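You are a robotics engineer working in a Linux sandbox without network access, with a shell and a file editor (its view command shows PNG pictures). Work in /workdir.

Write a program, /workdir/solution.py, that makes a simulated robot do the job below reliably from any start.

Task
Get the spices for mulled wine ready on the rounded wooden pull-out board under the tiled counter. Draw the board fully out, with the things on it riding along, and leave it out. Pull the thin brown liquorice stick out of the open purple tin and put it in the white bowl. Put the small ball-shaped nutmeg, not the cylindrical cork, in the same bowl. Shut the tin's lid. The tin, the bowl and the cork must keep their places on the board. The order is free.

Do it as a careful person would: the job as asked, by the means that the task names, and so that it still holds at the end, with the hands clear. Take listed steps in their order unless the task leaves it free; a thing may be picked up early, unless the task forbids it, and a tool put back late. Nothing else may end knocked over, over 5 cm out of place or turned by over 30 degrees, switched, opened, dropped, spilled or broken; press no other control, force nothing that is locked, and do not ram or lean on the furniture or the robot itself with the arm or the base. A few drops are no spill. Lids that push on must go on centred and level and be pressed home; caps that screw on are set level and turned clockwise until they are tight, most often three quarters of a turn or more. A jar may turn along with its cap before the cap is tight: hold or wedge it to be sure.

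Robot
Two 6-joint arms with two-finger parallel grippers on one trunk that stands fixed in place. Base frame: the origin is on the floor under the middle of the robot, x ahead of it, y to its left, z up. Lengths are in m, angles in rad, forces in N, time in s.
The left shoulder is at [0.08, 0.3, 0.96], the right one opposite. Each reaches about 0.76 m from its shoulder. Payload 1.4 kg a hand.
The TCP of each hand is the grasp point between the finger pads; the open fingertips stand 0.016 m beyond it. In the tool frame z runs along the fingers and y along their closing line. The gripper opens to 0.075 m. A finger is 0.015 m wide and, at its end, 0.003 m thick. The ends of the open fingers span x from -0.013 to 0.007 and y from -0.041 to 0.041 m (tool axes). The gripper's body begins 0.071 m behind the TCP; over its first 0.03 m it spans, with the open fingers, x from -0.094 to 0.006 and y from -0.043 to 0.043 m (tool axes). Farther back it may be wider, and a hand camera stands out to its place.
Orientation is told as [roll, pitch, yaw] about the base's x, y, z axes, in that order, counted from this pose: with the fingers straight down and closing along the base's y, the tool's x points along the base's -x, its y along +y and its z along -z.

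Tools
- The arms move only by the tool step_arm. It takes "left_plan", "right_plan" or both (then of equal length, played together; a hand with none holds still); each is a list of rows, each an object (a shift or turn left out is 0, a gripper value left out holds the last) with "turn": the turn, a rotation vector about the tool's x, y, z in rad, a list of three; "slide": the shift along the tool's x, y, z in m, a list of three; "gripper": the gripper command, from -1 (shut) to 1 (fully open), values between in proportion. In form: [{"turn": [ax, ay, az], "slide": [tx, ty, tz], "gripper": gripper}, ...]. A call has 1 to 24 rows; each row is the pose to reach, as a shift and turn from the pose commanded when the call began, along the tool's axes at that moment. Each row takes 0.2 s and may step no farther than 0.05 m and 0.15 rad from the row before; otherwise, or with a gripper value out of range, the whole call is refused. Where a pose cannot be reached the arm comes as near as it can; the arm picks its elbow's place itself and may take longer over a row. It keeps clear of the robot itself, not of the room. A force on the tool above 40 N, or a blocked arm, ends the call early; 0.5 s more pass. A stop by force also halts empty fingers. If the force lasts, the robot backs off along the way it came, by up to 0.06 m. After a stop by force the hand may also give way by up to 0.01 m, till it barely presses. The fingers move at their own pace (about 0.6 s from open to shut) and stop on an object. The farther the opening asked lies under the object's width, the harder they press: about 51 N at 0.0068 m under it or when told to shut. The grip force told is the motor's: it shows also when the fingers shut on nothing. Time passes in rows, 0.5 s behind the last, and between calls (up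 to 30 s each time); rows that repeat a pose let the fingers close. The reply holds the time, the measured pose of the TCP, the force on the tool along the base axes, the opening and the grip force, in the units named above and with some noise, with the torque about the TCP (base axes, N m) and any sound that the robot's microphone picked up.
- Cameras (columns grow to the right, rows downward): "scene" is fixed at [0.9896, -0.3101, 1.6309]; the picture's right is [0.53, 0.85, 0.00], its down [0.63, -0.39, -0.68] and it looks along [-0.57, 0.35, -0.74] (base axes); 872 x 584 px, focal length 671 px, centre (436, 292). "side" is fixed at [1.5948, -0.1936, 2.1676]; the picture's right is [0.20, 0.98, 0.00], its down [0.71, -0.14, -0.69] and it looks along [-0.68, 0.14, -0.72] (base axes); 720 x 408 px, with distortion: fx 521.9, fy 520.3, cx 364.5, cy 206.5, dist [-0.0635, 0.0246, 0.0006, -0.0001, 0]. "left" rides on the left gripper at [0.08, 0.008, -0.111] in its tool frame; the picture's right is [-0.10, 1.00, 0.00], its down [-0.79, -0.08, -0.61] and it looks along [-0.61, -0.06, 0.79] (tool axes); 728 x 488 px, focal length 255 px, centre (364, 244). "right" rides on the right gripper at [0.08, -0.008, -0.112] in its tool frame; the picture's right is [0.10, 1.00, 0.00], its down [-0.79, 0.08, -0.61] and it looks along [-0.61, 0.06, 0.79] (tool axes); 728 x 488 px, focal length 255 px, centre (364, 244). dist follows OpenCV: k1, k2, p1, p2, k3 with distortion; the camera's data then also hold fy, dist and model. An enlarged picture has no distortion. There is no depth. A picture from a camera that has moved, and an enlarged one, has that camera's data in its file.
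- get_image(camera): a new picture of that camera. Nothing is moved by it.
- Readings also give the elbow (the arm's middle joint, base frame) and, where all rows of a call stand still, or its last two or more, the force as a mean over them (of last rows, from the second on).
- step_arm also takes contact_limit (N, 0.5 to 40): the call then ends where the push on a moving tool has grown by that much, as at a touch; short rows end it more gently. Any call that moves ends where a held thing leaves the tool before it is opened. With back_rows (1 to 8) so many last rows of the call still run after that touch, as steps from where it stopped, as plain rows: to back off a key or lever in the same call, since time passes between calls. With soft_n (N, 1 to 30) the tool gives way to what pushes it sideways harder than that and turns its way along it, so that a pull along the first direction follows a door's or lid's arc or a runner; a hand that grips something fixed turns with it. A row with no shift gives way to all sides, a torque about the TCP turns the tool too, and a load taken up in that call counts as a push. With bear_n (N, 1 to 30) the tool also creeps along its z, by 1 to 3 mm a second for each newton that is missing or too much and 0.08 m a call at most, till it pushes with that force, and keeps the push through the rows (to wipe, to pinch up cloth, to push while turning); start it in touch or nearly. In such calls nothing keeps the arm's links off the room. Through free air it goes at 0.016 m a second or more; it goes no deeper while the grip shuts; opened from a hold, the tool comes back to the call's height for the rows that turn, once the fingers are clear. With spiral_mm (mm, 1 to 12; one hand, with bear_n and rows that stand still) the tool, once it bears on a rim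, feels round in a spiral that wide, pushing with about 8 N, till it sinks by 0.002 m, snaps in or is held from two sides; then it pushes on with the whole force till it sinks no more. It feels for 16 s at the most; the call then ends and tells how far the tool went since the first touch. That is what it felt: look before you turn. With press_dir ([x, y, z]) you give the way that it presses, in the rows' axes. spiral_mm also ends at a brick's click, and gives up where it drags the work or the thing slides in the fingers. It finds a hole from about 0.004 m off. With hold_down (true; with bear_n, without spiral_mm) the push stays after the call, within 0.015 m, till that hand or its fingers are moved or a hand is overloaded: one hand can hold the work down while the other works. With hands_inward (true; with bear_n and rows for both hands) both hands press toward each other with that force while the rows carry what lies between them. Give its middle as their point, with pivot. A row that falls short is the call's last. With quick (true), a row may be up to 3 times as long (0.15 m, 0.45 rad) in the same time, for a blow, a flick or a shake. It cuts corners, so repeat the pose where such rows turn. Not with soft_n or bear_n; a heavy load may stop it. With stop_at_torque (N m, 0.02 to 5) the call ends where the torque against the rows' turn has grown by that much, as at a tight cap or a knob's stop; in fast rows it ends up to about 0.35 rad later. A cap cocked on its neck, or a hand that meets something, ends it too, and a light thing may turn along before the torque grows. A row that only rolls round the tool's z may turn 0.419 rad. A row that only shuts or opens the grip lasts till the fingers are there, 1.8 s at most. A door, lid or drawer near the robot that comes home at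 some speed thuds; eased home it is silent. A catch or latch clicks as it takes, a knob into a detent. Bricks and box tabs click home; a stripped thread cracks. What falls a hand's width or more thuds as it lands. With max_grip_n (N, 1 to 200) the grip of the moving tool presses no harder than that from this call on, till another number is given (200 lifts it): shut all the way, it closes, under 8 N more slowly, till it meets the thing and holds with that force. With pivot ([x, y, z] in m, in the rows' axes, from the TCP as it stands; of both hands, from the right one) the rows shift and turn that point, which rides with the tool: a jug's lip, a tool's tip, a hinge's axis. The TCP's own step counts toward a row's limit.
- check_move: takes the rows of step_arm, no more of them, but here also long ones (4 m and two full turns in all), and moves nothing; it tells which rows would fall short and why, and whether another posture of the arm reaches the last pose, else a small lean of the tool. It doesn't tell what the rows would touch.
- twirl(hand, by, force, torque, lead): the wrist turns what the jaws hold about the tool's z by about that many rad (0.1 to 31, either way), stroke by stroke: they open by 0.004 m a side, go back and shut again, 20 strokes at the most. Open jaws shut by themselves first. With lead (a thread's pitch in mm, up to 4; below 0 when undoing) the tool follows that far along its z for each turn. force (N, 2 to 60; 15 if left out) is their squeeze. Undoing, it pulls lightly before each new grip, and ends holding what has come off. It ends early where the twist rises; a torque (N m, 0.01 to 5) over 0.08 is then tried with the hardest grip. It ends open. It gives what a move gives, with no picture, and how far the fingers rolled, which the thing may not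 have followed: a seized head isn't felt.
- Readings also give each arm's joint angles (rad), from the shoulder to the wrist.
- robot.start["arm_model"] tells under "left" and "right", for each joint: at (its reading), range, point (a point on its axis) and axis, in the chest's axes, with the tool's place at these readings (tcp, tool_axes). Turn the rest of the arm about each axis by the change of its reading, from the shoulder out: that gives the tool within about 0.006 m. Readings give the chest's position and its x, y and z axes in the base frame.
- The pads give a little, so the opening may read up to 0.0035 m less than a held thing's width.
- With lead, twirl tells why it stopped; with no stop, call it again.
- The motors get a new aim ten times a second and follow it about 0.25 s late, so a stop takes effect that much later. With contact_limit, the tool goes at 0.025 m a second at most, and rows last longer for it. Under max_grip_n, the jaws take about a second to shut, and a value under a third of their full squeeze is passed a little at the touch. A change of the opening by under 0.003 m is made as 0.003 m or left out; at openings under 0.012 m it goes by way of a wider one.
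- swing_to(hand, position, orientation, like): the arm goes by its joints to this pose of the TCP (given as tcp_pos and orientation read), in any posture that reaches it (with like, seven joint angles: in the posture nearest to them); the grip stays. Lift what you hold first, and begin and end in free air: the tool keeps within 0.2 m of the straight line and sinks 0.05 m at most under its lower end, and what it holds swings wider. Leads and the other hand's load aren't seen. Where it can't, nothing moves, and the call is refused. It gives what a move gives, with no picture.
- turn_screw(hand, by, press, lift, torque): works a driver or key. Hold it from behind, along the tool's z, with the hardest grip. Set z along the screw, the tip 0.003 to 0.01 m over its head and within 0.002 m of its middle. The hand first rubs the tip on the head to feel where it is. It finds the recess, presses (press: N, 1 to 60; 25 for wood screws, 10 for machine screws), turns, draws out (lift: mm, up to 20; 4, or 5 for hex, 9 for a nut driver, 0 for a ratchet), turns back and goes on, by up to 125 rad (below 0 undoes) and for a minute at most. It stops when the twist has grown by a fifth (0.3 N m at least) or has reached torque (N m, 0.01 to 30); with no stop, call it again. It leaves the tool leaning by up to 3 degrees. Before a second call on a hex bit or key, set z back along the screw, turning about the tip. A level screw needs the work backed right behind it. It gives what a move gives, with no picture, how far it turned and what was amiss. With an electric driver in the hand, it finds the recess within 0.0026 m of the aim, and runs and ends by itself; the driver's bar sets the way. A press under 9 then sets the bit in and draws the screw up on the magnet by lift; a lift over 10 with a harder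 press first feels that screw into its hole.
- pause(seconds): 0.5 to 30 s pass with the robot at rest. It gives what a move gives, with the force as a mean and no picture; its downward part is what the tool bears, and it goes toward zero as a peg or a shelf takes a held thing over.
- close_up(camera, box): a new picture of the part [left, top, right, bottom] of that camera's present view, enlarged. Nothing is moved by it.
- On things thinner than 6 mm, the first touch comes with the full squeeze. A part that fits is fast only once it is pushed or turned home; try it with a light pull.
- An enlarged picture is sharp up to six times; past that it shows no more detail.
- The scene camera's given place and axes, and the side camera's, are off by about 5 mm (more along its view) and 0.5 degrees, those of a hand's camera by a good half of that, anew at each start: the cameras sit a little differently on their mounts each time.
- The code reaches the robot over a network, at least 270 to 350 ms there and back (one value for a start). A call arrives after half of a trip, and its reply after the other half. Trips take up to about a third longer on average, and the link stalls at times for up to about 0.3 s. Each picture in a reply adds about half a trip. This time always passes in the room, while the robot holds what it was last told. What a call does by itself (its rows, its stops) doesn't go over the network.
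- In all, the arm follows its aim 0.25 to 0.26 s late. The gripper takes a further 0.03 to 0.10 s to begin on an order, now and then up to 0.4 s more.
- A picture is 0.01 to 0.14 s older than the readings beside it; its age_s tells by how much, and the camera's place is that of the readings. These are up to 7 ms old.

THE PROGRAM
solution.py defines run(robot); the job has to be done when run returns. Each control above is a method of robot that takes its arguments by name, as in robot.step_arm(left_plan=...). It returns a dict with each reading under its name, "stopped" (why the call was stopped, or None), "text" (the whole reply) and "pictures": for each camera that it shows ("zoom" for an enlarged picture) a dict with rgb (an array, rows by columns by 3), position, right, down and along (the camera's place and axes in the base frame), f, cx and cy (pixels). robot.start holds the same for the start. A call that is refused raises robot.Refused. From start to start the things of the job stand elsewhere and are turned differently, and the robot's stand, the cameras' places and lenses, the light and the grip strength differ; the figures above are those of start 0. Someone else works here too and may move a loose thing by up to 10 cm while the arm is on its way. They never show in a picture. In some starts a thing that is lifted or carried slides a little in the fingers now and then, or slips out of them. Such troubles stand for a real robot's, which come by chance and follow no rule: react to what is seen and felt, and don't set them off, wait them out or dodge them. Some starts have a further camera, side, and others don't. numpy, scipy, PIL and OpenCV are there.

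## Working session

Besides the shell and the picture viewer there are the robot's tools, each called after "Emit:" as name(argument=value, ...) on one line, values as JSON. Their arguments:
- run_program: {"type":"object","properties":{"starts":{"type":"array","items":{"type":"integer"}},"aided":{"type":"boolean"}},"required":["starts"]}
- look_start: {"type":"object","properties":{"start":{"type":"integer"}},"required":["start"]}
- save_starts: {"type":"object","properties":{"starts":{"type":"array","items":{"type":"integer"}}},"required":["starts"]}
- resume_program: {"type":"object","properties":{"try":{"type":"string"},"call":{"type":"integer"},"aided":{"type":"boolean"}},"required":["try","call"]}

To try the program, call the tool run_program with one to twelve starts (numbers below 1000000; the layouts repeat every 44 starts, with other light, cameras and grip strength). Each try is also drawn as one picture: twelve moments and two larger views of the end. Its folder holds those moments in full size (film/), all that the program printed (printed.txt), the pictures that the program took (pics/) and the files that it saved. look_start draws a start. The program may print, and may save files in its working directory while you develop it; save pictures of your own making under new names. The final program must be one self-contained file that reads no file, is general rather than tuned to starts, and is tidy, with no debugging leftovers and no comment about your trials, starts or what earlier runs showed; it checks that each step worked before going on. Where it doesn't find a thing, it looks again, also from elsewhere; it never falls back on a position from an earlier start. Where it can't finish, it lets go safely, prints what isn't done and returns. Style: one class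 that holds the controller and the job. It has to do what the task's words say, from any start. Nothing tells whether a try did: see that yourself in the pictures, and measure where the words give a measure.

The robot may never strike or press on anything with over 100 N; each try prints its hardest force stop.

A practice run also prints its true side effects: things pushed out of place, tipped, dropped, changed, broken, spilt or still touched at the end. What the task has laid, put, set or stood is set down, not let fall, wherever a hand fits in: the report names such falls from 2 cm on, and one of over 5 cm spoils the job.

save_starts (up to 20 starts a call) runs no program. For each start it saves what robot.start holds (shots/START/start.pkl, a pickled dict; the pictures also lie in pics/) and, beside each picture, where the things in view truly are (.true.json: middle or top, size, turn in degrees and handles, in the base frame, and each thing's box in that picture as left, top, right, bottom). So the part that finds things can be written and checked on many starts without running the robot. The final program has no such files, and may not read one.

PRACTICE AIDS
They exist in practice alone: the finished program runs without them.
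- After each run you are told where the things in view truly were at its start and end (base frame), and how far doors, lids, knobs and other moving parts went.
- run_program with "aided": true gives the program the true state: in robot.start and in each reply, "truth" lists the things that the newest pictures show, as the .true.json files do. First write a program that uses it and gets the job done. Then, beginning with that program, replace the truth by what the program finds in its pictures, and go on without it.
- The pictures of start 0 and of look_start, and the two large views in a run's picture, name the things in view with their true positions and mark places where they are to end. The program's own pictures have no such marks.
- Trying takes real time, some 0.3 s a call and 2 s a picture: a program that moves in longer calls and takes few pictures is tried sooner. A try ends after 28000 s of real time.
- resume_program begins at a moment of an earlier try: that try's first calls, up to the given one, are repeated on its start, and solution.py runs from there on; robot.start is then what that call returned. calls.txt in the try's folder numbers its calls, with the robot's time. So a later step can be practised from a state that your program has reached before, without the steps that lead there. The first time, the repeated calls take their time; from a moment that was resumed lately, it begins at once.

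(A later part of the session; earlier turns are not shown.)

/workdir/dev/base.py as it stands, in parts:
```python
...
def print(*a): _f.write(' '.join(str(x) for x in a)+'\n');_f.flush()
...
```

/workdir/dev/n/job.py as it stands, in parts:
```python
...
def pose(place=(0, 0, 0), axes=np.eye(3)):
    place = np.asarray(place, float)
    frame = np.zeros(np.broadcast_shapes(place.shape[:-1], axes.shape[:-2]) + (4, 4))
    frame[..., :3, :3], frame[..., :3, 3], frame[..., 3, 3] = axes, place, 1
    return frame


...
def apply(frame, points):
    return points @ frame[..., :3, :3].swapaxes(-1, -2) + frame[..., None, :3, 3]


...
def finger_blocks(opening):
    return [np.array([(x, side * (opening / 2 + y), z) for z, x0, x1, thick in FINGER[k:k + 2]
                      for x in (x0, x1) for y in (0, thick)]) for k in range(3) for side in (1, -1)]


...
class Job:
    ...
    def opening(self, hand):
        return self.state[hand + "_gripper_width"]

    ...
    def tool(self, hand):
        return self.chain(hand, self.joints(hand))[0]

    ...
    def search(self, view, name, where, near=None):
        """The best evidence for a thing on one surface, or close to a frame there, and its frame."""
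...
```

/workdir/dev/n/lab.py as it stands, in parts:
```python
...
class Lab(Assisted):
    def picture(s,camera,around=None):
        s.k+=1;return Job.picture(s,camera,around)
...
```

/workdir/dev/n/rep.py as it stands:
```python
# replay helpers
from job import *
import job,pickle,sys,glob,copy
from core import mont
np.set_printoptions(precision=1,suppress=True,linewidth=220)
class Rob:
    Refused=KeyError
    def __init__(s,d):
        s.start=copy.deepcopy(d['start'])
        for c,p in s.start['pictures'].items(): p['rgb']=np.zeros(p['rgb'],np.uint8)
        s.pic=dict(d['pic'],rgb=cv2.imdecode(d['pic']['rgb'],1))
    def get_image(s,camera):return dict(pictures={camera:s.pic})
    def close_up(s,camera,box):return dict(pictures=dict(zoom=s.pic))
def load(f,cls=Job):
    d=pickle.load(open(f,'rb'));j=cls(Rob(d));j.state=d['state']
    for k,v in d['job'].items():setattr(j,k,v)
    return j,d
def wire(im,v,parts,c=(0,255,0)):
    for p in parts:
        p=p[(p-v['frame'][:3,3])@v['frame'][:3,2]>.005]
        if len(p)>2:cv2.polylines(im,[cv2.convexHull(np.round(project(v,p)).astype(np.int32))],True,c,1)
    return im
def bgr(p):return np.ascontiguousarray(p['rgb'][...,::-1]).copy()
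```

```bash
cd /workdir/dev/n; export OMP_NUM_THREADS=1 OPENBLAS_NUM_THREADS=1; sed -n 26,90p /workdir/runs/068_start59/log.txt | cut -c1-170; cat > w7.py <<'E'
from rep import *
import re
R=[]
for f in sorted(glob.glob('/workdir/runs/'+sys.argv[1]+'/log.txt')):
    for l in open(f):
        m=re.search(r'v(\d+) fwd (\S+) LAB (\w+) F (\d+) (\d+) angle (\d+) (.*) (\d+)s (.*)',l)
        if not m:continue
        o=np.array(m[9].split(),float);h=m[3]
        j,d=load(f[:-7]+'v%03d.pkl'%int(m[1]));v=j.picture(h);t=j.tool(h)
        tips=apply(t,np.vstack(finger_blocks(j.opening(h))[:2]))[:,2].min()
        up=pose((.8-tips)*Z);v['frame']=up@v['frame'];t=up@t
        sc,fr=j.search(v,'nutmeg','board',j.things['nutmeg']);p=(inv(t)@fr)[:3,3]*1e3;q=(inv(j.tool(h))@j.things['nutmeg'])[:3,3]*1e3
        R.append((p[0],f[-12:-8],int(m[1]),h[0],int(m[2]),sc,p,q,tips,int(m[6]),m[7],o))
R.sort(key=lambda r:r[0])
for r in R:print(*r[1:5],'%.2f'%r[5],r[6],r[7],'%.0f'%(r[8]*1e3),r[9],r[10][:4],r[11][0],r[11].min(),'*'*int(np.ptp(r[11])>.9))
pickle.dump(R,open('w7.pkl','wb'))
E
python3 w7.py '068_*'
```

```text
 68 111.4  > shut_lid
 72 119.5   lid#15 0 -0.0
 72 119.5  > locate nutmeg
 73 119.5   look#16 scene 137/141 True dtin [-0.   0.1] off [11.4 -5.4]
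 73 119.5     rec nutmeg board nearn:0.46 nearc:0.00 tin:0.01 boa:0.51 nearc:0.00 err [ 8. -8.  1.] 
 73 119.5  > pick nutmeg
 73 119.5   plan right nutmeg board 11 tilt 28
 73 119.5   bowlplan right 15
 73 119.5   plan left nutmeg board 11 tilt 28
 73 119.5   bowlplan left 4
 76 128.9   look#17 left 138/144 OK d [  9.8   5.3 -10. ] [1.  0.4 0.4] err [-0.6  1.1  0.3 -0.5  0.4 -0.5] [ 5.6  0.8 -0.7]
 78 131.7   look#18 left 167/202 OK d [1.8 0.2 1.1] [0.3 0.4 0.1] err [-0.8  1.   0.1  0.3  0.4 -0.5] [ 8.5 -1.6 -0.2]
 79 133.7   grip left 0.046 -> 0.0461 F [-2.6  4.2 -2.5]
 79 133.7   plan left nutmeg board 11 tilt 28
 79 133.7   bowlplan left 7
 83 141.0   look#19 left 143/186 OK d [ 2.9 -1.4  3.7] [ 0.6 -0.2 -0.5] err [-0.5  0.6 -0.2  1.3  0.9 -0.8] [12.4 -4.5 -1.7]
 83 141.0     rec nutmeg board nearn:0.47 nearc:0.00 tin:0.01 boa:0.46 nearc:0.00 err [-5. -5.  1.] 
 83 141.0   plan left nutmeg board 12 tilt 21
 83 141.0   bowlplan left 4
 85 145.4   look#20 left 141/163 OK d [-1.2 -0.6 -0.8] [ 0.   0.3 -0.3] err [-0.5  0.6 -0.2  1.3  0.7 -1. ] [12.1 -4.9 -2. ]
 85 145.4     rec nutmeg board nearn:0.52 nearc:0.00 tin:0.00 boa:0.52 nearc:0.00 err [-6. -6.  1.] 
 90 154.6   press 2 d [ 0.1 -0.2 -7. ] tips 797.8 F [-1.5  0.4  4.5]
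 91 157.7   grip left 0.000 -> 0.0000 F [-1.7  0.9  3.4]
 91 157.7   grasp miss [ 1.4 -1.6  2. ] [ 0.1  0.1 -0.1]
 91 157.7  PRINT the left hand doesn't hold the nutmeg
 91 157.7  > back_off
 92 159.4   grip left 0.020 -> 0.0200 F [ 0.1 -1.3  1.5]
 93 161.3  > locate nutmeg
 97 169.2   look#21 scene 137/141 True dtin [-0.  0.] off [11.4 -5.3]
 97 169.2     rec nutmeg board tin:0.01 boa:0.51 nearc:0.18 err [ 2. -4.  1.] 
 97 169.2  > pick nutmeg
 97 169.2   plan right nutmeg board 10 tilt 39
 97 169.2   bowlplan right 14
 97 169.2   plan left nutmeg board 10 tilt 39
 97 169.2   bowlplan left 9
100 176.8   look#22 left 136/150 OK d [-1.3  0.7 -1.2] [0.1 0.3 0.2] err [-0.5  0.5 -0.1  1.7  0.7 -0.8] [12.4 -5.2 -3. ]
101 178.7   grip left 0.046 -> 0.0461 F [ 0.2  0.2 -0.2]
101 178.7   plan left nutmeg board 10 tilt 39
101 178.7   bowlplan left 9
105 187.2   look#23 left 152/188 OK d [ 2.2 -1.5  1.2] [-0.3 -0.7 -0.1] err [-0.4  0.3 -0.2  1.5  1.1 -0.6] [13.7 -5.2 -4.3]
105 187.2     rec nutmeg board nearn:0.40 nearc:0.00 tin:0.00 boa:0.40 err [-9. -7.  1.] 
105 187.2   plan left nutmeg board 11 tilt 28
105 187.2   bowlplan left 9
107 191.5   look#24 left 159/178 OK d [-1.   0.2 -0.5] [ 0.2  0.2 -0.3] err [-0.3  0.3 -0.2  1.6  1.1 -0.9] [13.6 -5.1 -4.3]
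107 191.5     rec nutmeg board nearn:0.41 nearc:0.00 tin:0.00 boa:0.41 err [-6. -6.  1.] 
113 201.3   press 2 d [ -0.3   0.4 -11.1] tips 797.9 F [-2.2 -0.1  5. ]
114 204.5   grip left 0.000 -> 0.0000 F [-0.7 -0.4  5.2]
114 204.5   grasp miss [ 2.5 -1.6  1.3] [0.5 0.1 0.4]
114 204.5  PRINT the left hand doesn't hold the nutmeg
114 204.5  > back_off
115 206.2   grip left 0.020 -> 0.0200 F [-1.3  1.1  0.3]
116 208.0  > locate nutmeg
120 216.1   look#25 scene 137/141 True dtin [5.2 2. ] off [11.6 -5.4]
120 216.1     rec nutmeg NO tin:0.01 boa:0.42  
121 216.1   look#26 side 142/155 True dtin [0. 0.] off [11.6 -5.4]
121 216.1     rec nutmeg NO tin:0.00 boa:0.26  
124 222.5   look#27 right 171/184 OK d [ 0.3 -2.1  1.1] [-0.1 -0.1 -0.1] err [-0.4  0.2  0.2 -0.9 -0.3  0.8] [ 4.7 -7.8 -0.6]
124 222.5     rec nutmeg NO tin:0.01 boa:0.32  
126 225.6   look#28 right 137/145 OK d [0.4 0.2 1.2] [ 0.3 -0.2  0.3] err [-0.5  0.   0.3 -1.  -0.6  0.5] [ 4.8 -7.9 -0.4]
126 225.6     rec nutmeg board tin:0.05 boa:0.50 nearc:0.17 err [ -3. -10.   1.] 
126 225.6  > pick nutmeg
126 225.6   plan right nutmeg board 11 tilt 34
126 225.6   bowlplan right 14
126 225.6   plan left nutmeg board 11 tilt 34
126 225.6   bowlplan left 8
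t310 29 l -6 0.29 [-14.   -0.8  11.8] [-10.4   1.    7.7] 798 75 FELL 0.0 0.0 
t310 53 l -3 0.10 [-13.4  -1.   11.5] [-7.1 -0.2  6.4] 798 0 held 18.1 18.1 
t310 84 l -6 0.52 [-12.7   1.   11.3] [-9.2  0.8  8.9] 799 60 FELL 0.0 0.0 
t313 36 r -6 0.60 [-11.9   0.3  10.9] [-10.7  -0.3   8.6] 798 0 held 17.6 17.6 
t313 44 r -6 0.60 [-11.3   1.2  10.7] [-9.9 -0.2  7.6] 798 40 FELL 0.0 0.0 
t313 96 r -3 0.60 [-9.   1.3  9.9] [-8.3  0.6  7.5] 798 50 FELL 0.0 0.0 
t313 68 r -6 0.60 [-7.8  1.3  9.4] [-9.6 -0.8 10.8] 801 0 held 16.9 16.9 
t313 64 r -3 0.60 [-7.   2.5  9. ] [-5.9  0.   6.3] 798 75 held 23.8 23.8 
t174 84 l -3 0.60 [-7.   6.1  9.4] [-7.2  5.   9.7] 800 90 held 23.0 22.8 
t324 25 l 0 0.59 [-6.1 -1.   8.7] [-5.8 -0.8  5.9] 798 15 held 17.8 17.8 
t313 72 r -3 0.60 [-4.7  0.6  8.2] [-4.2  0.6  5.3] 798 0 held 18.4 18.4 
t174 80 l -3 0.60 [-4.7 -1.6  8.3] [-7.1 -0.6  9.2] 800 0 held 18.0 18.0 
t313 20 r 0 0.60 [-4.6 -0.   8.1] [-4.  -0.4  7.6] 800 90 held 23.8 23.4 
t324 73 l -3 0.60 [-4.6  1.7  8. ] [-7.8  0.2  8.2] 799 50 held 19.8 19.8 
t324 37 l -6 0.54 [-4.5  0.   8.2] [-7.7 -1.9  9.4] 800 50 held 21.5 21.1 
t324 21 l -3 0.60 [-3.7  3.6  7.8] [-6.6  0.4  7.2] 798 75 held 23.8 23.8 
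t310 80 l -6 0.60 [-3.4 -1.   7.7] [-8.9 -2.3  9.4] 800 30 held 16.9 16.9 
t324 61 l -3 0.60 [-3.2  2.5  7.6] [-6.9  0.6  8.4] 799 60 held 21.1 21.1 
t310 57 l -6 0.60 [-2.7  2.8  7.4] [-9.6  0.3  8.7] 799 30 held 18.6 18.5 
t313 92 r 0 0.60 [-2.5  0.8  7.3] [-4.2 -1.2  8.4] 800 90 held 23.8 23.8 
t324 81 l -3 0.59 [-2.3  4.   7.3] [-7.3  0.4  8.9] 800 30 held 18.8 18.8 
t313 24 r 3 0.60 [-1.5  2.   7. ] [-0.4  1.8  5.2] 799 30 held 19.1 19.1 
t324 65 l -3 0.60 [-1.5  5.1  6.9] [-6.8  0.6  8.8] 800 15 held 17.8 17.8 
t313 48 r 3 0.60 [-1.1  4.2  6.8] [-0.3  2.6  3.8] 797 50 held 22.0 22.0 
t319 62 r -6 0.60 [-1.1 -1.   6.7] [-7.9 -0.8 10.7] 801 60 held 22.0 22.0 
t324 93 l 0 0.60 [-0.6  2.9  6.6] [-3.1  1.1  7.5] 800 60 held 21.1 21.1 
t319 74 r -6 0.60 [-0.6 -5.   7. ] [-4.  -5.2  9.5] 801 40 held 21.6 21.4 
t313 28 r 3 0.60 [-0.5 -3.8  6.7] [ 1.3 -4.2  4.9] 799 90 held 23.4 23.4 
t174 76 l 0 0.52 [ 0.1 -1.   6.4] [-3.4 -0.1  7.1] 799 30 held 20.4 20.4 
t313 76 r 6 0.60 [0.2 2.5 6.3] [1.7 1.3 4.4] 799 60 held 23.0 23.0 
t313 88 r 6 0.60 [0.4 0.1 6.1] [1.4 0.2 5.4] 800 40 held 13.7 13.7 
t174 52 l -3 0.60 [0.5 2.9 6.2] [-3.1  2.5  8.2] 800 15 held 18.0 18.0 
t319 50 r 0 0.60 [ 0.5 -1.4  6.1] [-2.5 -0.2  8.4] 801 30 held 18.6 18.6 
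t310 33 l 0 0.60 [0.6 1.9 6.2] [-3.9  1.1  3.5] 796 75 held 23.7 23.7 
t174 36 l 0 0.60 [0.8 0.7 6. ] [-3.5  0.4  7.9] 800 40 held 19.9 19.9 
t174 28 l 3 0.60 [ 0.9 -1.3  6. ] [-0.8 -0.3  7.8] 801 0 held 18.2 18.0 
t310 45 l -3 0.60 [ 1.  -2.6  6.3] [-3.5 -3.   9.5] 801 40 held 18.1 18.1 
t310 96 l -3 0.60 [1.  0.8 5.9] [-7.2  1.   8.4] 799 50 held 20.7 20.7 
t319 54 r -6 0.60 [ 1.1 -1.7  5.9] [-4.5 -0.4  9.5] 801 40 held 19.2 19.2 
t324 97 l 3 0.60 [1.2 2.6 6. ] [-2.3  0.3  6.8] 800 75 held 22.8 22.8 
t319 70 r 0 0.60 [ 1.3 -3.   5.8] [-3.3 -1.2  8.4] 801 90 held 23.8 23.8 
t313 60 r 12 0.60 [1.5 3.  5.7] [6.2 0.2 1.2] 797 50 held 22.0 22.0 
t319 94 r 3 0.60 [ 1.9 -5.   5.8] [-0.3 -2.4  6.1] 799 30 held 20.0 19.8 
t310 72 l 0 0.60 [2.3 2.4 5.5] [-2.6  0.6  8. ] 801 50 held 21.8 21.8 
t174 68 l 0 0.60 [ 2.3 -1.2  5.4] [-0.3 -2.   7.6] 801 0 held 18.2 18.2 
t324 49 l 3 0.52 [ 2.4 -0.9  5.4] [-0.5 -0.6  5.2] 799 90 held 23.8 23.8 
t319 90 r 3 0.00 [ 2.5 20.9  5.5] [-1.1 -0.2  7.2] 800 90 held 23.0 23.0 
t324 77 l 0 0.60 [2.5 1.8 5.4] [-4.1  0.9  7.5] 800 60 held 21.5 21.5 
t319 78 r 3 0.60 [ 2.5 -1.7  5.3] [-0.7 -1.6  6.6] 800 0 held 18.0 18.0 
t313 52 r 9 0.57 [2.6 0.2 5.3] [ 4.5 -0.5  2.9] 798 40 held 18.0 18.0 
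t319 58 r 0 0.60 [ 2.6 -0.6  5.3] [-1.4 -1.7  8.1] 801 40 held 19.2 19.2 
t310 25 l 0 0.59 [2.7 0.4 5.4] [-1.5 -0.7  8.1] 801 0 held 18.1 18.1 
t174 92 l 0 0.56 [ 2.8 -0.8  5.4] [-1.2  0.4  8.1] 801 15 held 17.8 17.8 
t174 40 l 3 0.60 [ 2.9 -1.1  5.3] [-0.7  0.8  7.7] 801 75 held 22.8 22.8 
t310 88 l 3 0.59 [3.3 2.2 5.2] [-2.1  0.1  4.9] 798 15 held 16.9 16.9 
t174 32 l 6 0.60 [ 3.4 -1.8  5. ] [ 1.1 -0.3  6.2] 800 50 held 21.1 20.9 
t313 32 r 9 0.60 [3.6 0.6 5. ] [5.6 1.2 2.6] 798 40 held 20.9 20.9 
t324 33 l 0 0.60 [3.8 1.2 4.9] [-3.5 -0.1  7.2] 800 40 held 20.8 20.8 
t319 98 r 3 0.60 [ 3.8 -0.8  4.8] [-0.7 -1.2  6.5] 800 0 held 18.4 18.4 
t324 69 l 6 0.60 [3.9 3.  4.8] [ 1.4 -0.4  4.6] 799 15 held 17.8 17.8 
t310 49 l 0 0.59 [ 4.  -2.6  5.2] [-2.4 -3.2  9.9] 802 90 held 23.7 23.7 
t324 53 l 6 0.60 [4.3 1.7 4.7] [ 1.3 -0.8  5. ] 799 40 held 21.5 21.5 
t174 56 l 3 0.60 [4.7 2.5 4.5] [3.  0.9 6.3] 801 15 held 17.8 17.8 
t310 68 l 3 0.59 [ 5.  -0.2  4.5] [-1.   0.1  7.2] 800 30 held 18.2 18.2 
t310 92 l 6 0.52 [ 5.  -0.2  4.4] [ 2.9 -0.1  4. ] 799 30 held 18.8 18.8 
t174 44 l 9 0.60 [5.  0.5 4.4] [ 4.3 -0.5  3.8] 799 40 held 19.7 19.7 
t324 89 l 3 0.59 [5.1 3.6 4.5] [0.9 1.3 6.2] 800 60 held 19.8 19.8 
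t324 29 l 9 0.59 [5.1 1.2 4.3] [3.8 0.4 2.9] 798 50 held 21.8 21.8 
t313 40 r 12 0.60 [5.2 0.4 4.3] [ 7.1 -0.2  3.5] 800 90 held 23.8 23.8 
t324 45 l 3 0.59 [5.2 4.5 4.3] [-0.2  1.1  6.4] 800 50 held 21.5 21.5 
t313 84 r 9 0.60 [ 5.6 -1.2  4.2] [ 5.9 -0.8  3.9] 800 90 held 23.8 23.8 
t319 30 r 3 0.60 [ 5.8 -2.4  4.1] [ 2.  -1.6  6.3] 801 40 held 21.4 21.4 
t313 80 r 9 0.60 [ 5.9 -1.   4. ] [ 6.7 -1.4  3.4] 800 0 held 16.2 16.2 
t174 72 l 9 0.59 [6.3 2.7 3.9] [4.5 0.7 5.5] 801 75 held 23.0 23.0 
t174 96 l 12 0.59 [ 6.4 -0.3  4.1] [6.2 1.7 4.4] 800 50 held 19.4 19.4 
t319 82 r 6 0.60 [ 6.5 -0.8  3.8] [ 2.2 -1.1  5.5] 800 30 held 18.8 18.6 
t174 24 l 9 0.59 [6.5 1.4 4. ] [5.2 1.5 5.2] 801 90 held 23.8 23.8 
t324 41 l 9 0.59 [6.8 0.4 3.7] [6.  1.9 3.2] 799 90 FELL 0.0 0.0 
t310 61 l 6 0.60 [6.9 4.9 3.7] [4.1 0.6 5. ] 800 30 FELL 18.3 0.0 *
t310 21 l 6 0.56 [7.1 2.7 3.6] [2.6 0.9 6.5] 801 50 FELL 0.0 0.0 
t310 41 l 6 0.59 [ 7.5 -1.   3.4] [ 4.2 -1.   4.4] 800 0 FELL 16.9 0.0 *
t174 60 l 6 0.54 [ 7.6 -4.   3.4] [ 6.9 -1.2  6. ] 802 40 held 15.4 15.1 
t310 37 l 12 0.59 [8.4 1.1 3.2] [ 6.   0.7 -0.2] 796 15 held 18.1 18.1 
t324 85 l 9 0.60 [ 8.6 -1.3  3. ] [ 5.5 -0.8  3.8] 800 15 held 16.8 16.8 
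t319 38 r 9 0.50 [ 8.7 10.9  5. ] [ 5.  36.2  0.9] 798 0 held 17.6 17.6 
t319 66 r 9 0.60 [ 8.8 -0.4  3. ] [ 4.8 -0.4  6.1] 801 60 held 20.4 20.4 
t319 86 r 9 0.60 [ 9.  -5.   2.8] [ 5.1 -1.6  4. ] 800 75 FELL 0.0 0.0 
t174 88 l 9 0.57 [ 9.9 -4.   2.5] [ 6.  -1.   5.1] 801 75 FELL 0.0 0.0 
t319 26 r 12 0.59 [10.2 -3.3  2.4] [ 7.5 -0.5  4.2] 801 75 FELL 0.0 0.0 
t310 76 l 9 0.60 [10.4  1.8  2.3] [5.5 1.  3.7] 799 90 held 23.4 23.4 
t319 46 r 9 0.60 [10.8 -0.3  2.1] [ 5.7 -1.2  5. ] 801 0 held 16.6 16.6 
t174 48 l 9 0.60 [11.1  1.2  2.1] [8.  0.2 3.4] 800 40 held 16.3 16.3 
t174 20 l 12 0.60 [11.2  2.4  2.1] [7.6 0.5 5.1] 802 30 FELL 0.0 0.0 
t319 34 r 3 0.00 [11.4 19.2  1.9] [0.2 1.5 6.6] 800 90 held 23.6 23.6 
t313 56 r 12 0.58 [11.8  4.3  1.7] [10.9  2.5  0.5] 799 60 FELL 0.0 0.0 
t324 57 l 12 0.60 [12.1  2.4  1.8] [9.9 0.3 3.4] 801 0 FELL 0.0 0.0 
t319 42 r 9 0.60 [12.3 -0.4  1.5] [ 7.4 -1.3  4.6] 801 0 held 16.2 16.2 
t174 64 l 12 0.60 [12.9  1.5  1.4] [8.8 0.5 5.3] 802 30 FELL 0.0 0.0 
t319 22 r 12 0.60 [14.9  2.8  0.5] [10.6  1.4  4.2] 802 30 held 14.0 13.8 
```

```bash
cd /workdir/dev/n; diff job.py job_v16.py && echo same; sed -n 1,420p job.py
```

```text
same
"""Gets the spices for mulled wine ready on the pull-out board.

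The scene camera places models of the counter, the board, the tin and the bowl. Each hand's camera is matched
to the same models, which tells how the arm's joints differ from their readings. All grips and paths are then
chosen by reach and by clearance from these models. Poses are 4 x 4 matrices; lengths are in m, angles in rad.
"""
from itertools import product

import cv2
import numpy as np
from numpy.linalg import inv, norm
from scipy.ndimage import map_coordinates
from scipy.spatial import ConvexHull
from scipy.spatial.transform import Rotation

X, Y, Z = np.eye(3)
HANDS, VESSELS = ("right", "left"), ("tin", "bowl")
JOINTS = [0, 1, 3, 4, 5, 6]
PARKED, REACHING = np.array([[-0.55, -0.1, 1.9, 1.1, 1.57, 0.0], [0.3, 0.6, 1.6, 0.3, 1.4, 0.0]])
ELBOW_STRAIGHT, ELBOW_BENT = 0.28, 0.8
JOINT_RESERVE = np.array([0.04, 0.04, 0.16, 0.04, 0.15, 0.04])
JOINT_DOUBT = np.r_[np.radians([1.2, 1.5, 1.5, 3, 2, 2]), 0.008, 0.008, 0.004]
JOINT_PLAY = np.r_[np.radians([0.15, 0.15, 0.15, 0.4, 0.4, 0.5]), 0, 0, 0]

# Sections through the hand, in tool axes: z, least x, greatest x, and the thickness or the half width.
FINGER = [(0.016, -0.003, 0.004, 0.004), (-0.015, -0.025, 0.006, 0.0086), (-0.052, -0.049, 0.006, 0.024),
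          (-0.071, -0.092, 0.006, 0.024)]
HAND_BLOCKS = [[(-0.071, -0.094, 0.006, 0.044), (-0.105, -0.094, 0.006, 0.044)],
               [(-0.105, -0.074, -0.014, 0.03), (-0.19, -0.074, -0.014, 0.03)],
               [(-0.106, -0.014, 0.065, 0.01), (-0.126, -0.014, 0.065, 0.01)],
               [(-0.1, 0.065, 0.1, 0.022), (-0.135, 0.065, 0.1, 0.022)]]
LINK_RADIUS, FULLY_OPEN = 0.05, 0.075

# The furniture and the vessels. Their frames lie in the board's top, with x toward the board's front.
BOARD_TOP, BOARD_THICKNESS, BOARD_FRONT = 0.8, 0.028, np.array([0.277, 0.315])
BOARD_OUT = 0.18
COUNTER_HEIGHTS = (0.05, 0.1)
TIN_HALF, TIN_HEIGHT, TIN_FLOOR = np.array([0.055, 0.07]), 0.064, 0.004
HINGE, LID_THICKNESS, LID_OPEN = np.array([0.056, 0, 0.066]), 0.004, np.radians(110)
CLASP = np.array([[-0.066, -0.009, 0.002], [-0.066, 0.009, 0.002]])
BOWL_PROFILE = [(0.035, 0), (0.048, 0.012), (0.064, 0.03), (0.071, 0.046), (0.075, 0.061)]
BOWL_RADIUS, BOWL_HEIGHT, BOWL_DEPTH = 0.073, 0.061, 0.057
BOWL_PINCH, BOWL_FLARE = np.array([0.071, 0, 0.053]), 0.3

# The loose things as capsules along their frame's x: half length and radius; then the opening that takes them.
CAPSULES = {"stick": (0.0375, 0.005), "nutmeg": (0.001, 0.0105), "cork": (0.011, 0.0115)}
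OPENINGS = {"stick": 0.026, "nutmeg": 0.046, "bowl": 0.032}
TILTS = np.radians([0, 7, 14, 21, 28, 34, 39, 43, 46, 48, 50, 57])

PURPLE, GREY, WOOD, WHITE, TILED = range(5)
HUES = {"tin": PURPLE, "bowl": WHITE, "board": WOOD, "counter": TILED}
# The ways in which a surface may outshine a brown thing on it, as weights of log red, green and blue.
BACKDROPS = {"tin": [(2.5, -9, 7)], "bowl": [(0, 0, 2.5)], "board": [(4.5, 0, 0), (1.5, 6, -7.5)]}
# The evidence that a thing needs on each surface, and how much less will do where it is known to lie.
NEEDED = {"stick": {"tin": 0.35, "bowl": 0.3, "board": 0.48}, "nutmeg": {"tin": 0.52, "bowl": 0.3, "board": 0.45},
          "cork": {"board": 0.35}}
KNOWN = 0.13


def pose(place=(0, 0, 0), axes=np.eye(3)):
    place = np.asarray(place, float)
    frame = np.zeros(np.broadcast_shapes(place.shape[:-1], axes.shape[:-2]) + (4, 4))
    frame[..., :3, :3], frame[..., :3, 3], frame[..., 3, 3] = axes, place, 1
    return frame


def turn(axis, angle):
    vector = np.asarray(angle, float)[..., None] * axis
    return pose(axes=Rotation.from_rotvec(vector.reshape(-1, 3)).as_matrix().reshape(vector.shape + (3,)))


def turn_vector(frame):
    return Rotation.from_matrix(frame[..., :3, :3].reshape(-1, 3, 3)).as_rotvec().reshape(frame.shape[:-2] + (3,))


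def pointing(heading, tilt, lean=0.0):
    """Tool axes with the fingers tilted from straight down toward a heading, the camera behind them."""
    return turn(Z, heading) @ turn(Y, np.pi - np.asarray(tilt)) @ turn(X, lean)


def apply(frame, points):
    return points @ frame[..., :3, :3].swapaxes(-1, -2) + frame[..., None, :3, 3]


def unit(vector):
    return vector / (norm(vector, axis=-1, keepdims=True) + 1e-12)


def least_step(slopes, miss):
    """The damped least-squares step that makes up for a miss."""
    return np.linalg.solve(slopes @ slopes.swapaxes(-1, -2) + 1e-4 * np.eye(6), slopes @ miss[..., None])[..., 0]


def strain(joints):
    """How near an arm is to a stretched elbow or a straight wrist, where its friction reads as a large force."""
    return np.maximum(ELBOW_BENT - joints[..., 2], 0) + np.maximum(0.4 - np.sin(joints[..., 4]), 0)


def grid(*values):
    """All combinations of the values, one to a row."""
    return np.stack(np.meshgrid(*values, indexing="ij"), -1).reshape(-1, len(values)).astype(float)


def resample(path, strides, count):
    """A path with steps of these lengths, cut anew into so many even steps."""
    run = np.append(0, np.cumsum(strides))
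    return np.stack([np.interp(np.linspace(0, run[-1], count + 1), run, values) for values in path.T], 1)


def lathe(profile, count=36):
    """Points on the rings (radius, height) of a round thing."""
    angle = np.linspace(0, 2 * np.pi, count, endpoint=False)
    return np.vstack([np.c_[r * np.cos(angle), r * np.sin(angle), np.full(count, z)] for r, z in profile])


def rounded_box(half, heights, radius=0.0065):
    corners = grid((-1, 1), (-1, 1), heights) * np.append(half - radius, 1)
    return (corners[:, None] + lathe([(radius, 0)], 8)).reshape(-1, 3)


def swell(points, radius):
    """Points round a ball at each of these points."""
    return (points[:, None] + radius * lathe([(0.6, -0.8), (1, 0), (0.6, 0.8)], 8)).reshape(-1, 3)


def box_distance(points, centre, half):
    beyond = np.abs(points - centre) - half
    return norm(np.maximum(beyond, 0), axis=-1) + np.minimum(beyond.max(-1), 0)


def hull_distance(points, corners):
    """At least how far points are from a convex part."""
    planes = np.unique(ConvexHull(corners).equations.round(6), axis=0)
    return np.maximum.reduce([points @ plane[:3] + plane[3] for plane in planes])


def border(half, height):
    """Points round a level rectangle."""
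    share = np.linspace(-1, 1, 15)
    return np.vstack([grid(share, (-1, 1), [1]), grid((-1, 1), share, [1])]) * [*half, height]


def skin(corners, spacing):
    """Points all over a block that is given by its eight corners."""
    corners = corners.reshape(2, 2, 2, 3)
    for axis in range(3):
        length = norm(np.diff(corners, axis=axis), axis=-1).max()
        share = np.linspace(0, 1, int(length / spacing) + 2)
        corners = np.moveaxis(np.tensordot(np.c_[1 - share, share], corners, (1, axis)), 0, axis)
    outer = np.ones(corners.shape[:3], bool)
    outer[1:-1, 1:-1, 1:-1] = False
    return corners[outer]


def finger_blocks(opening):
    return [np.array([(x, side * (opening / 2 + y), z) for z, x0, x1, thick in FINGER[k:k + 2]
                      for x in (x0, x1) for y in (0, thick)]) for k in range(3) for side in (1, -1)]


def hand_blocks():
    return [np.array([(x, y, z) for z, x0, x1, half in block for x in (x0, x1) for y in (-half, half)])
            for block in HAND_BLOCKS]


def make_view(picture):
    """A picture as its camera, its log colours and a map for each hue."""
    logs = np.log(cv2.GaussianBlur(picture["rgb"].astype(np.float32), (0, 0), 0.8) + 12)
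    red, green, blue = np.moveaxis(logs, -1, 0)
    purple = np.clip(np.minimum(red + blue - 2 * green, 2 * (red - green) + 0.1), -0.1, 0.6)
    wood = np.maximum(green - blue, 0)
    axes = np.stack([picture[key] for key in ("right", "down", "along")], 1)
    return {"frame": pose(picture["position"], axes), "f": picture["f"], "logs": logs, "matched": True,
            "centre": np.array([picture["cx"], picture["cy"]]) - 0.5, "clear": np.ones(red.shape, bool),
            "hues": np.stack([purple, np.minimum(blue - red, 0), wood, blue / 2, blue / 8 - 0.7 * wood])}


def project(view, points):
    local = (points - view["frame"][:3, 3]) @ view["frame"][:3, :3]
    return local[..., :2] / np.maximum(local[..., 2:], 0.005) * view["f"] + view["centre"]


def sample(image, pixels, layer=None):
    where = [pixels[..., 1], pixels[..., 0]]
    if layer is not None:
        where.insert(0, np.broadcast_to(layer, pixels.shape[:-1]))
    return map_coordinates(image, where, order=0 if image.dtype == bool else 1)


def cover(view, parts, grow=0):
    """The pixels that these convex parts cover."""
    mask = np.zeros(view["clear"].shape, np.uint8)
    for part in parts:
        part = part[(part - view["frame"][:3, 3]) @ view["frame"][:3, 2] > 0.005]
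        if len(part) > 2:
            cv2.fillConvexPoly(mask, cv2.convexHull(np.round(project(view, part)).astype(np.int32)), 1)
    return cv2.dilate(mask, np.ones((2 * grow + 1,) * 2, np.uint8)) > 0


def outline(view, parts, hues, others=()):
    """Points on the outline of convex parts, their outward normals in the picture, and their hues."""
    found, middle = [], np.array(view["clear"].shape[::-1]) / 2
    for k, (part, hue) in enumerate(zip(parts, hues)):
        pixels = project(view, part)
        ring = cv2.convexHull(pixels.astype(np.float32), returnPoints=False)[:, 0]
        ring = np.append(ring, ring[0])
        sides = np.diff(pixels[ring], axis=0)
        run = np.append(0, np.cumsum(norm(sides, axis=1)))
        marks = np.arange(0, run[-1], 5)
        points = np.stack([np.interp(marks, run, values) for values in part[ring].T], 1)
        normals = unit(sides[np.searchsorted(run, marks, "right") - 1, ::-1] * [1, -1])
        at = project(view, points)
        keep = ~sample(cover(view, [*parts[:k], *parts[k + 1:], *others], 2), at)
        keep &= (np.abs(at - middle) < middle + 60).all(1)
        found.append((points[keep], normals[keep], np.full(keep.sum(), hue)))
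    return [np.concatenate(column) for column in zip(*found)]


def contrast(view, pixels, normals, hues, reach):
    """By how much the hue drops across these edge points, and which of them are in sight."""
    inner, outer = pixels - reach * normals, pixels + reach * normals
    seen = sample(view["clear"], inner) & sample(view["clear"], outer)
    return (sample(view["hues"], inner, hues) - sample(view["hues"], outer, hues)) * seen, seen


class Job:
    """The controller of both arms, and the job."""

    def __init__(self, robot):
        self.robot, self.state = robot, robot.start
        self.random = np.random.default_rng(0)
        self.chest = pose(self.state["chest position"], np.transpose(self.state["chest axes"]))
        self.fixed_cameras = [name for name in ("scene", "side") if name in robot.start["pictures"]]
        self.camera_shift = {name: np.zeros(3) for name in robot.start["pictures"]}
        self.error = {hand: np.zeros(9) for hand in HANDS}
        self.doubt = {hand: np.diag(JOINT_DOUBT ** 2) for hand in HANDS}
        self.frames = {}
        self.places = {}
        self.things = {}
        self.whereabouts = {"stick": "tin", "nutmeg": "board", "cork": "board"}
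        self.laid = {}  # For each thing that has been lifted: where it was then set down, if it was.
        self.relays = {"stick": 0, "nutmeg": 0}
        self.lid = LID_OPEN
        self.drawn = None
        self.held = None
        self.working = None

    # Kinematics

    def joints(self, hand):
        return np.array(self.state[hand + "_joint angles"])[JOINTS]

    def opening(self, hand):
        return self.state[hand + "_gripper_width"]

    def chain(self, hand, joints, corrected=True):
        """The tool's pose, and a point on each joint's axis with that axis."""
        model, error = self.robot.start["arm_model"][hand], self.error[hand] * corrected
        frame = np.broadcast_to(pose(error[6:]) @ self.chest, joints.shape[:-1] + (4, 4))
        points, axes = [], []
        for k, index in enumerate(JOINTS):
            point, axis = np.array(model["point"][index]), unit(np.array(model["axis"][index]))
            points.append(frame[..., :3, :3] @ point + frame[..., :3, 3])
            axes.append(frame[..., :3, :3] @ axis)
            frame = frame @ pose(point) @ turn(axis, joints[..., k] + error[k] - model["at"][index]) @ pose(-point)
        return frame @ pose(model["tcp"], np.transpose(model["tool_axes"])), np.stack(points, -2), np.stack(axes, -2)

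    def tool(self, hand):
        return self.chain(hand, self.joints(hand))[0]

    def base(self, hand):
        return self.chain(hand, PARKED)[1][0]

    def limits(self, hand):
        low, high = np.array(self.robot.start["arm_model"][hand]["range"])[JOINTS].T
        low[2] = ELBOW_STRAIGHT
        return low, high

    def solve(self, hand, tools, guess):
        """The joint angles that come nearest to tool poses, and what they have to spare (below 0: out of reach)."""
        low, high = self.limits(hand)
        joints = np.broadcast_to(guess, tools.shape[:-2] + (6,))
        for _ in range(16):
            tool, points, axes = self.chain(hand, joints)
            miss = np.concatenate([(tools - tool)[..., :3, 3], 0.2 * turn_vector(tools @ tool.swapaxes(-1, -2))], -1)
            if np.abs(miss).max() < 1e-4:
                break
            slopes = np.concatenate([np.cross(axes, tool[..., None, :3, 3] - points), 0.2 * axes], -1)
            step = least_step(slopes, miss)
            stuck = np.where(step < 0, joints <= low, joints >= high)
            step = least_step(slopes * ~stuck[..., None], miss)
            joints = np.clip(joints + step / np.maximum(2 * np.abs(step).max(-1, keepdims=True), 1), low, high)
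        slack = (np.minimum(joints - low, high - joints) - JOINT_RESERVE).min(-1)
        return joints, np.where(norm(miss, axis=-1) < 1e-3, slack, -1)

    # The models of the room and of the arms

    def lid_frame(self):
        return self.frames["tin"] @ pose(HINGE) @ turn(Y, self.lid) @ pose(-TIN_HALF[0] * X)

    def parts(self, *names):
        """The convex parts of those named things that have been found; an open lid comes last."""
        board = lathe([(1, 0), (1, -BOARD_THICKNESS)], 72) * np.append(BOARD_FRONT, 1)
        height = TIN_HEIGHT if self.lid else HINGE[2] + LID_THICKNESS
        shapes = {"tin": rounded_box(TIN_HALF, (0, height)), "bowl": lathe(BOWL_PROFILE),
                  "board": np.vstack([board[board[:, 0] >= 0], board[board[:, 0] >= 0] * [0, 1, 1] - 0.15 * X]),
                  "counter": grid((-0.3, 0), np.linspace(-0.5, 0.5, 11), COUNTER_HEIGHTS)}
        parts = [apply(self.frames[name], shapes[name]) for name in names if name in self.frames]
        if "tin" in names and "tin" in self.frames and self.lid:
            parts.append(apply(self.lid_frame(), rounded_box(TIN_HALF, (0, LID_THICKNESS))))
        return parts

    def arm_parts(self, hand):
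        tool, points, _ = self.chain(hand, self.joints(hand))
        links = [swell(points[k:k + 2], LINK_RADIUS) for k in range(1, 5)]
        return [apply(tool, block) for block in finger_blocks(self.opening(hand)) + hand_blocks()], links

    def inside_edge(self, points):
        """How far points lie within the board's edge, seen from above."""
        local = apply(inv(self.frames["board"]), points)[..., :2]
        return (1 - norm(np.maximum(local, [0, -np.inf]) / BOARD_FRONT, axis=-1)) * BOARD_FRONT.mean()

    def thing_distance(self, name, points):
        half, radius = CAPSULES[name]
        return box_distance(apply(inv(self.things[name]), points), 0, half * X) - radius

    def distance(self, points):
        """How far points are from the nearest obstacle."""
        tin, bowl, counter = (apply(inv(self.frames[name]), points) for name in ("tin", "bowl", "counter"))
        lid = apply(inv(self.lid_frame()), points)
        across, above = norm(bowl[..., :2], axis=-1), bowl[..., 2] - BOWL_HEIGHT
        gaps = [np.maximum(box_distance(tin, 0, [*TIN_HALF + 0.002, TIN_HEIGHT]),
                           -box_distance(tin, (TIN_FLOOR + 1) * Z, [*TIN_HALF - 0.002, 1])),
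                box_distance(lid, LID_THICKNESS / 2 * Z, [*TIN_HALF, LID_THICKNESS / 2]),
                np.where(above > 0, np.hypot(across - BOWL_RADIUS, above),
                         np.abs(np.hypot(across / BOWL_RADIUS, above / BOWL_DEPTH) - 1) * 0.065) - 0.003,
                np.maximum(-self.inside_edge(points), np.abs(tin[..., 2] + BOARD_THICKNESS / 2) - BOARD_THICKNESS / 2),
                box_distance(counter, [-1, 0, -1], [1, 2, 1 + COUNTER_HEIGHTS[1]]),
                box_distance(points - self.chest[:3, 3], [0, 0, -0.5], [0.14, 0.44, 0.425])]
        return np.min(gaps + [self.thing_distance(name, points) for name in self.things], axis=0)

    def rims(self):
        """Points on the edges that may poke into the hand, and their radii."""
        rims = [(apply(self.frames["tin"], border(TIN_HALF, TIN_HEIGHT - 0.001)), 0.001),
                (apply(self.lid_frame(), np.vstack([border(TIN_HALF, LID_THICKNESS / 2), CLASP])), LID_THICKNESS / 2),
                (apply(self.frames["bowl"], lathe([(BOWL_RADIUS, BOWL_HEIGHT - 0.002)], 40)), 0.003)]
        rims += [(apply(frame, self.spine(name)), CAPSULES[name][1]) for name, frame in self.things.items()]
        return np.vstack([points for points, _ in rims]), np.hstack([[radius] * len(points) for points, radius in rims])

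    def clearance(self, hand, joints, opening, touching=False):
        """How far the arm stays from all obstacles. When touching, the fingertips and their load don't count."""
        blocks = (finger_blocks(opening) + hand_blocks())[2 * touching:]
        tool, pivots, _ = self.chain(hand, joints)
        rims, radii = self.rims()
        rims, share = apply(inv(tool), rims), np.linspace(0.3, 1, 6)[:, None]
        elbow, wrist, knuckle = np.split(pivots[..., 2:5, :], 3, -2)
        forearm = np.concatenate([elbow + share * (wrist - elbow), knuckle], -2)
        gaps = [self.distance(apply(tool, np.vstack([skin(block, 0.04) for block in blocks]))),
                self.distance(forearm) - LINK_RADIUS, *(hull_distance(rims, block) - radii for block in blocks)]
        if self.held and not touching:
            name, grasp = self.held
            gaps.append(self.distance(apply(tool @ grasp, self.spine(name))) - CAPSULES[name][1])
        return np.min([gap.min(-1) for gap in gaps], axis=0)

    @staticmethod
    def spine(name):
        return np.outer(np.linspace(-1, 1, 9), CAPSULES[name][0] * X)

    def rest_height(self, name, where, frames):
        """The height of a thing's middle when it lies there."""
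        half, radius = CAPSULES[name]
        if where == "bowl":
            ends = apply(inv(self.frames["bowl"]) @ frames, self.spine(name))
            across = np.minimum(norm(ends[..., :2], axis=-1).max(-1) / (BOWL_RADIUS - 0.003 - radius), 1)
            return BOARD_TOP + BOWL_HEIGHT - (BOWL_DEPTH - 0.003 - radius) * np.sqrt(1 - across ** 2)
        if where == "tin":
            return BOARD_TOP + radius + (TIN_FLOOR if self.lid > 0.5 else HINGE[2] + LID_THICKNESS)
        return BOARD_TOP + radius + half * (name == "cork")

    # Planning

    def choose(self, hand, routes, bonus, opening, enough=0.015, touching=True, least=0.0):
        """The best of these routes (rows of tool poses): its merit and its index.

        A route must be in reach and have the least clearance; more than enough brings no further merit.
        """
        best, order = (-np.inf, None), np.argsort(-bonus, kind="stable")
        for start in range(0, len(order), 150):
            some = order[start:start + 150]
            if best[0] > bonus[some[0]] + enough:
                break
            joints, slack = self.solve(hand, routes[some, 0], REACHING)
            some, joints = some[slack > 0], joints[slack > 0]
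            if len(some):
                joints, slack = self.solve(hand, routes[some], joints[:, None])
                reached = slack.min(1) > 0
                some, joints, slack = some[reached], joints[reached], slack.min(1)[reached]
            if len(some):
                gap = self.clearance(hand, joints, opening, touching).min(1)
                merit = bonus[some] + np.minimum(gap, enough) + 3 * np.minimum(gap - 0.006, 0)
                merit -= 0.015 * np.maximum(0.15 - slack, 0) + 1.5 * enough * strain(joints).max(1)
                merit[gap <= least] = -np.inf
                best = max(best, (merit.max(), some[merit.argmax()]), key=lambda choice: choice[0])
        return best

    def choose_hand(self, routes, bonus, opening):
        """The hand that does best on one of these routes, and that route's index, or None."""
        plans = {hand: self.choose(hand, routes, bonus - 0.01 * (hand == "left"), opening) for hand in HANDS}
        hand = max(HANDS, key=lambda arm: plans[arm][0])
        return hand, plans[hand][1]

    @staticmethod
    def from_above(tools, lift):
        """Routes down to these poses, a little aslant along the fingers."""
        upward = Z - 0.25 * tools[:, None, :3, 2] * [1, 1, 0]
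        return pose(upward * lift * np.array([[1], [0.6], [0.3], [0]])) @ tools[:, None]

    def plan_grasp(self, hand, name, frame, where, tilts):
        """The merit of the best way down to a thing, and that route. A lean makes the grip shallower."""
        if name == "stick":
            headings, leans, along = np.add.outer([0, np.pi], [-0.25, 0, 0.25]).ravel(), range(-3, 4), range(-2, 3)
```

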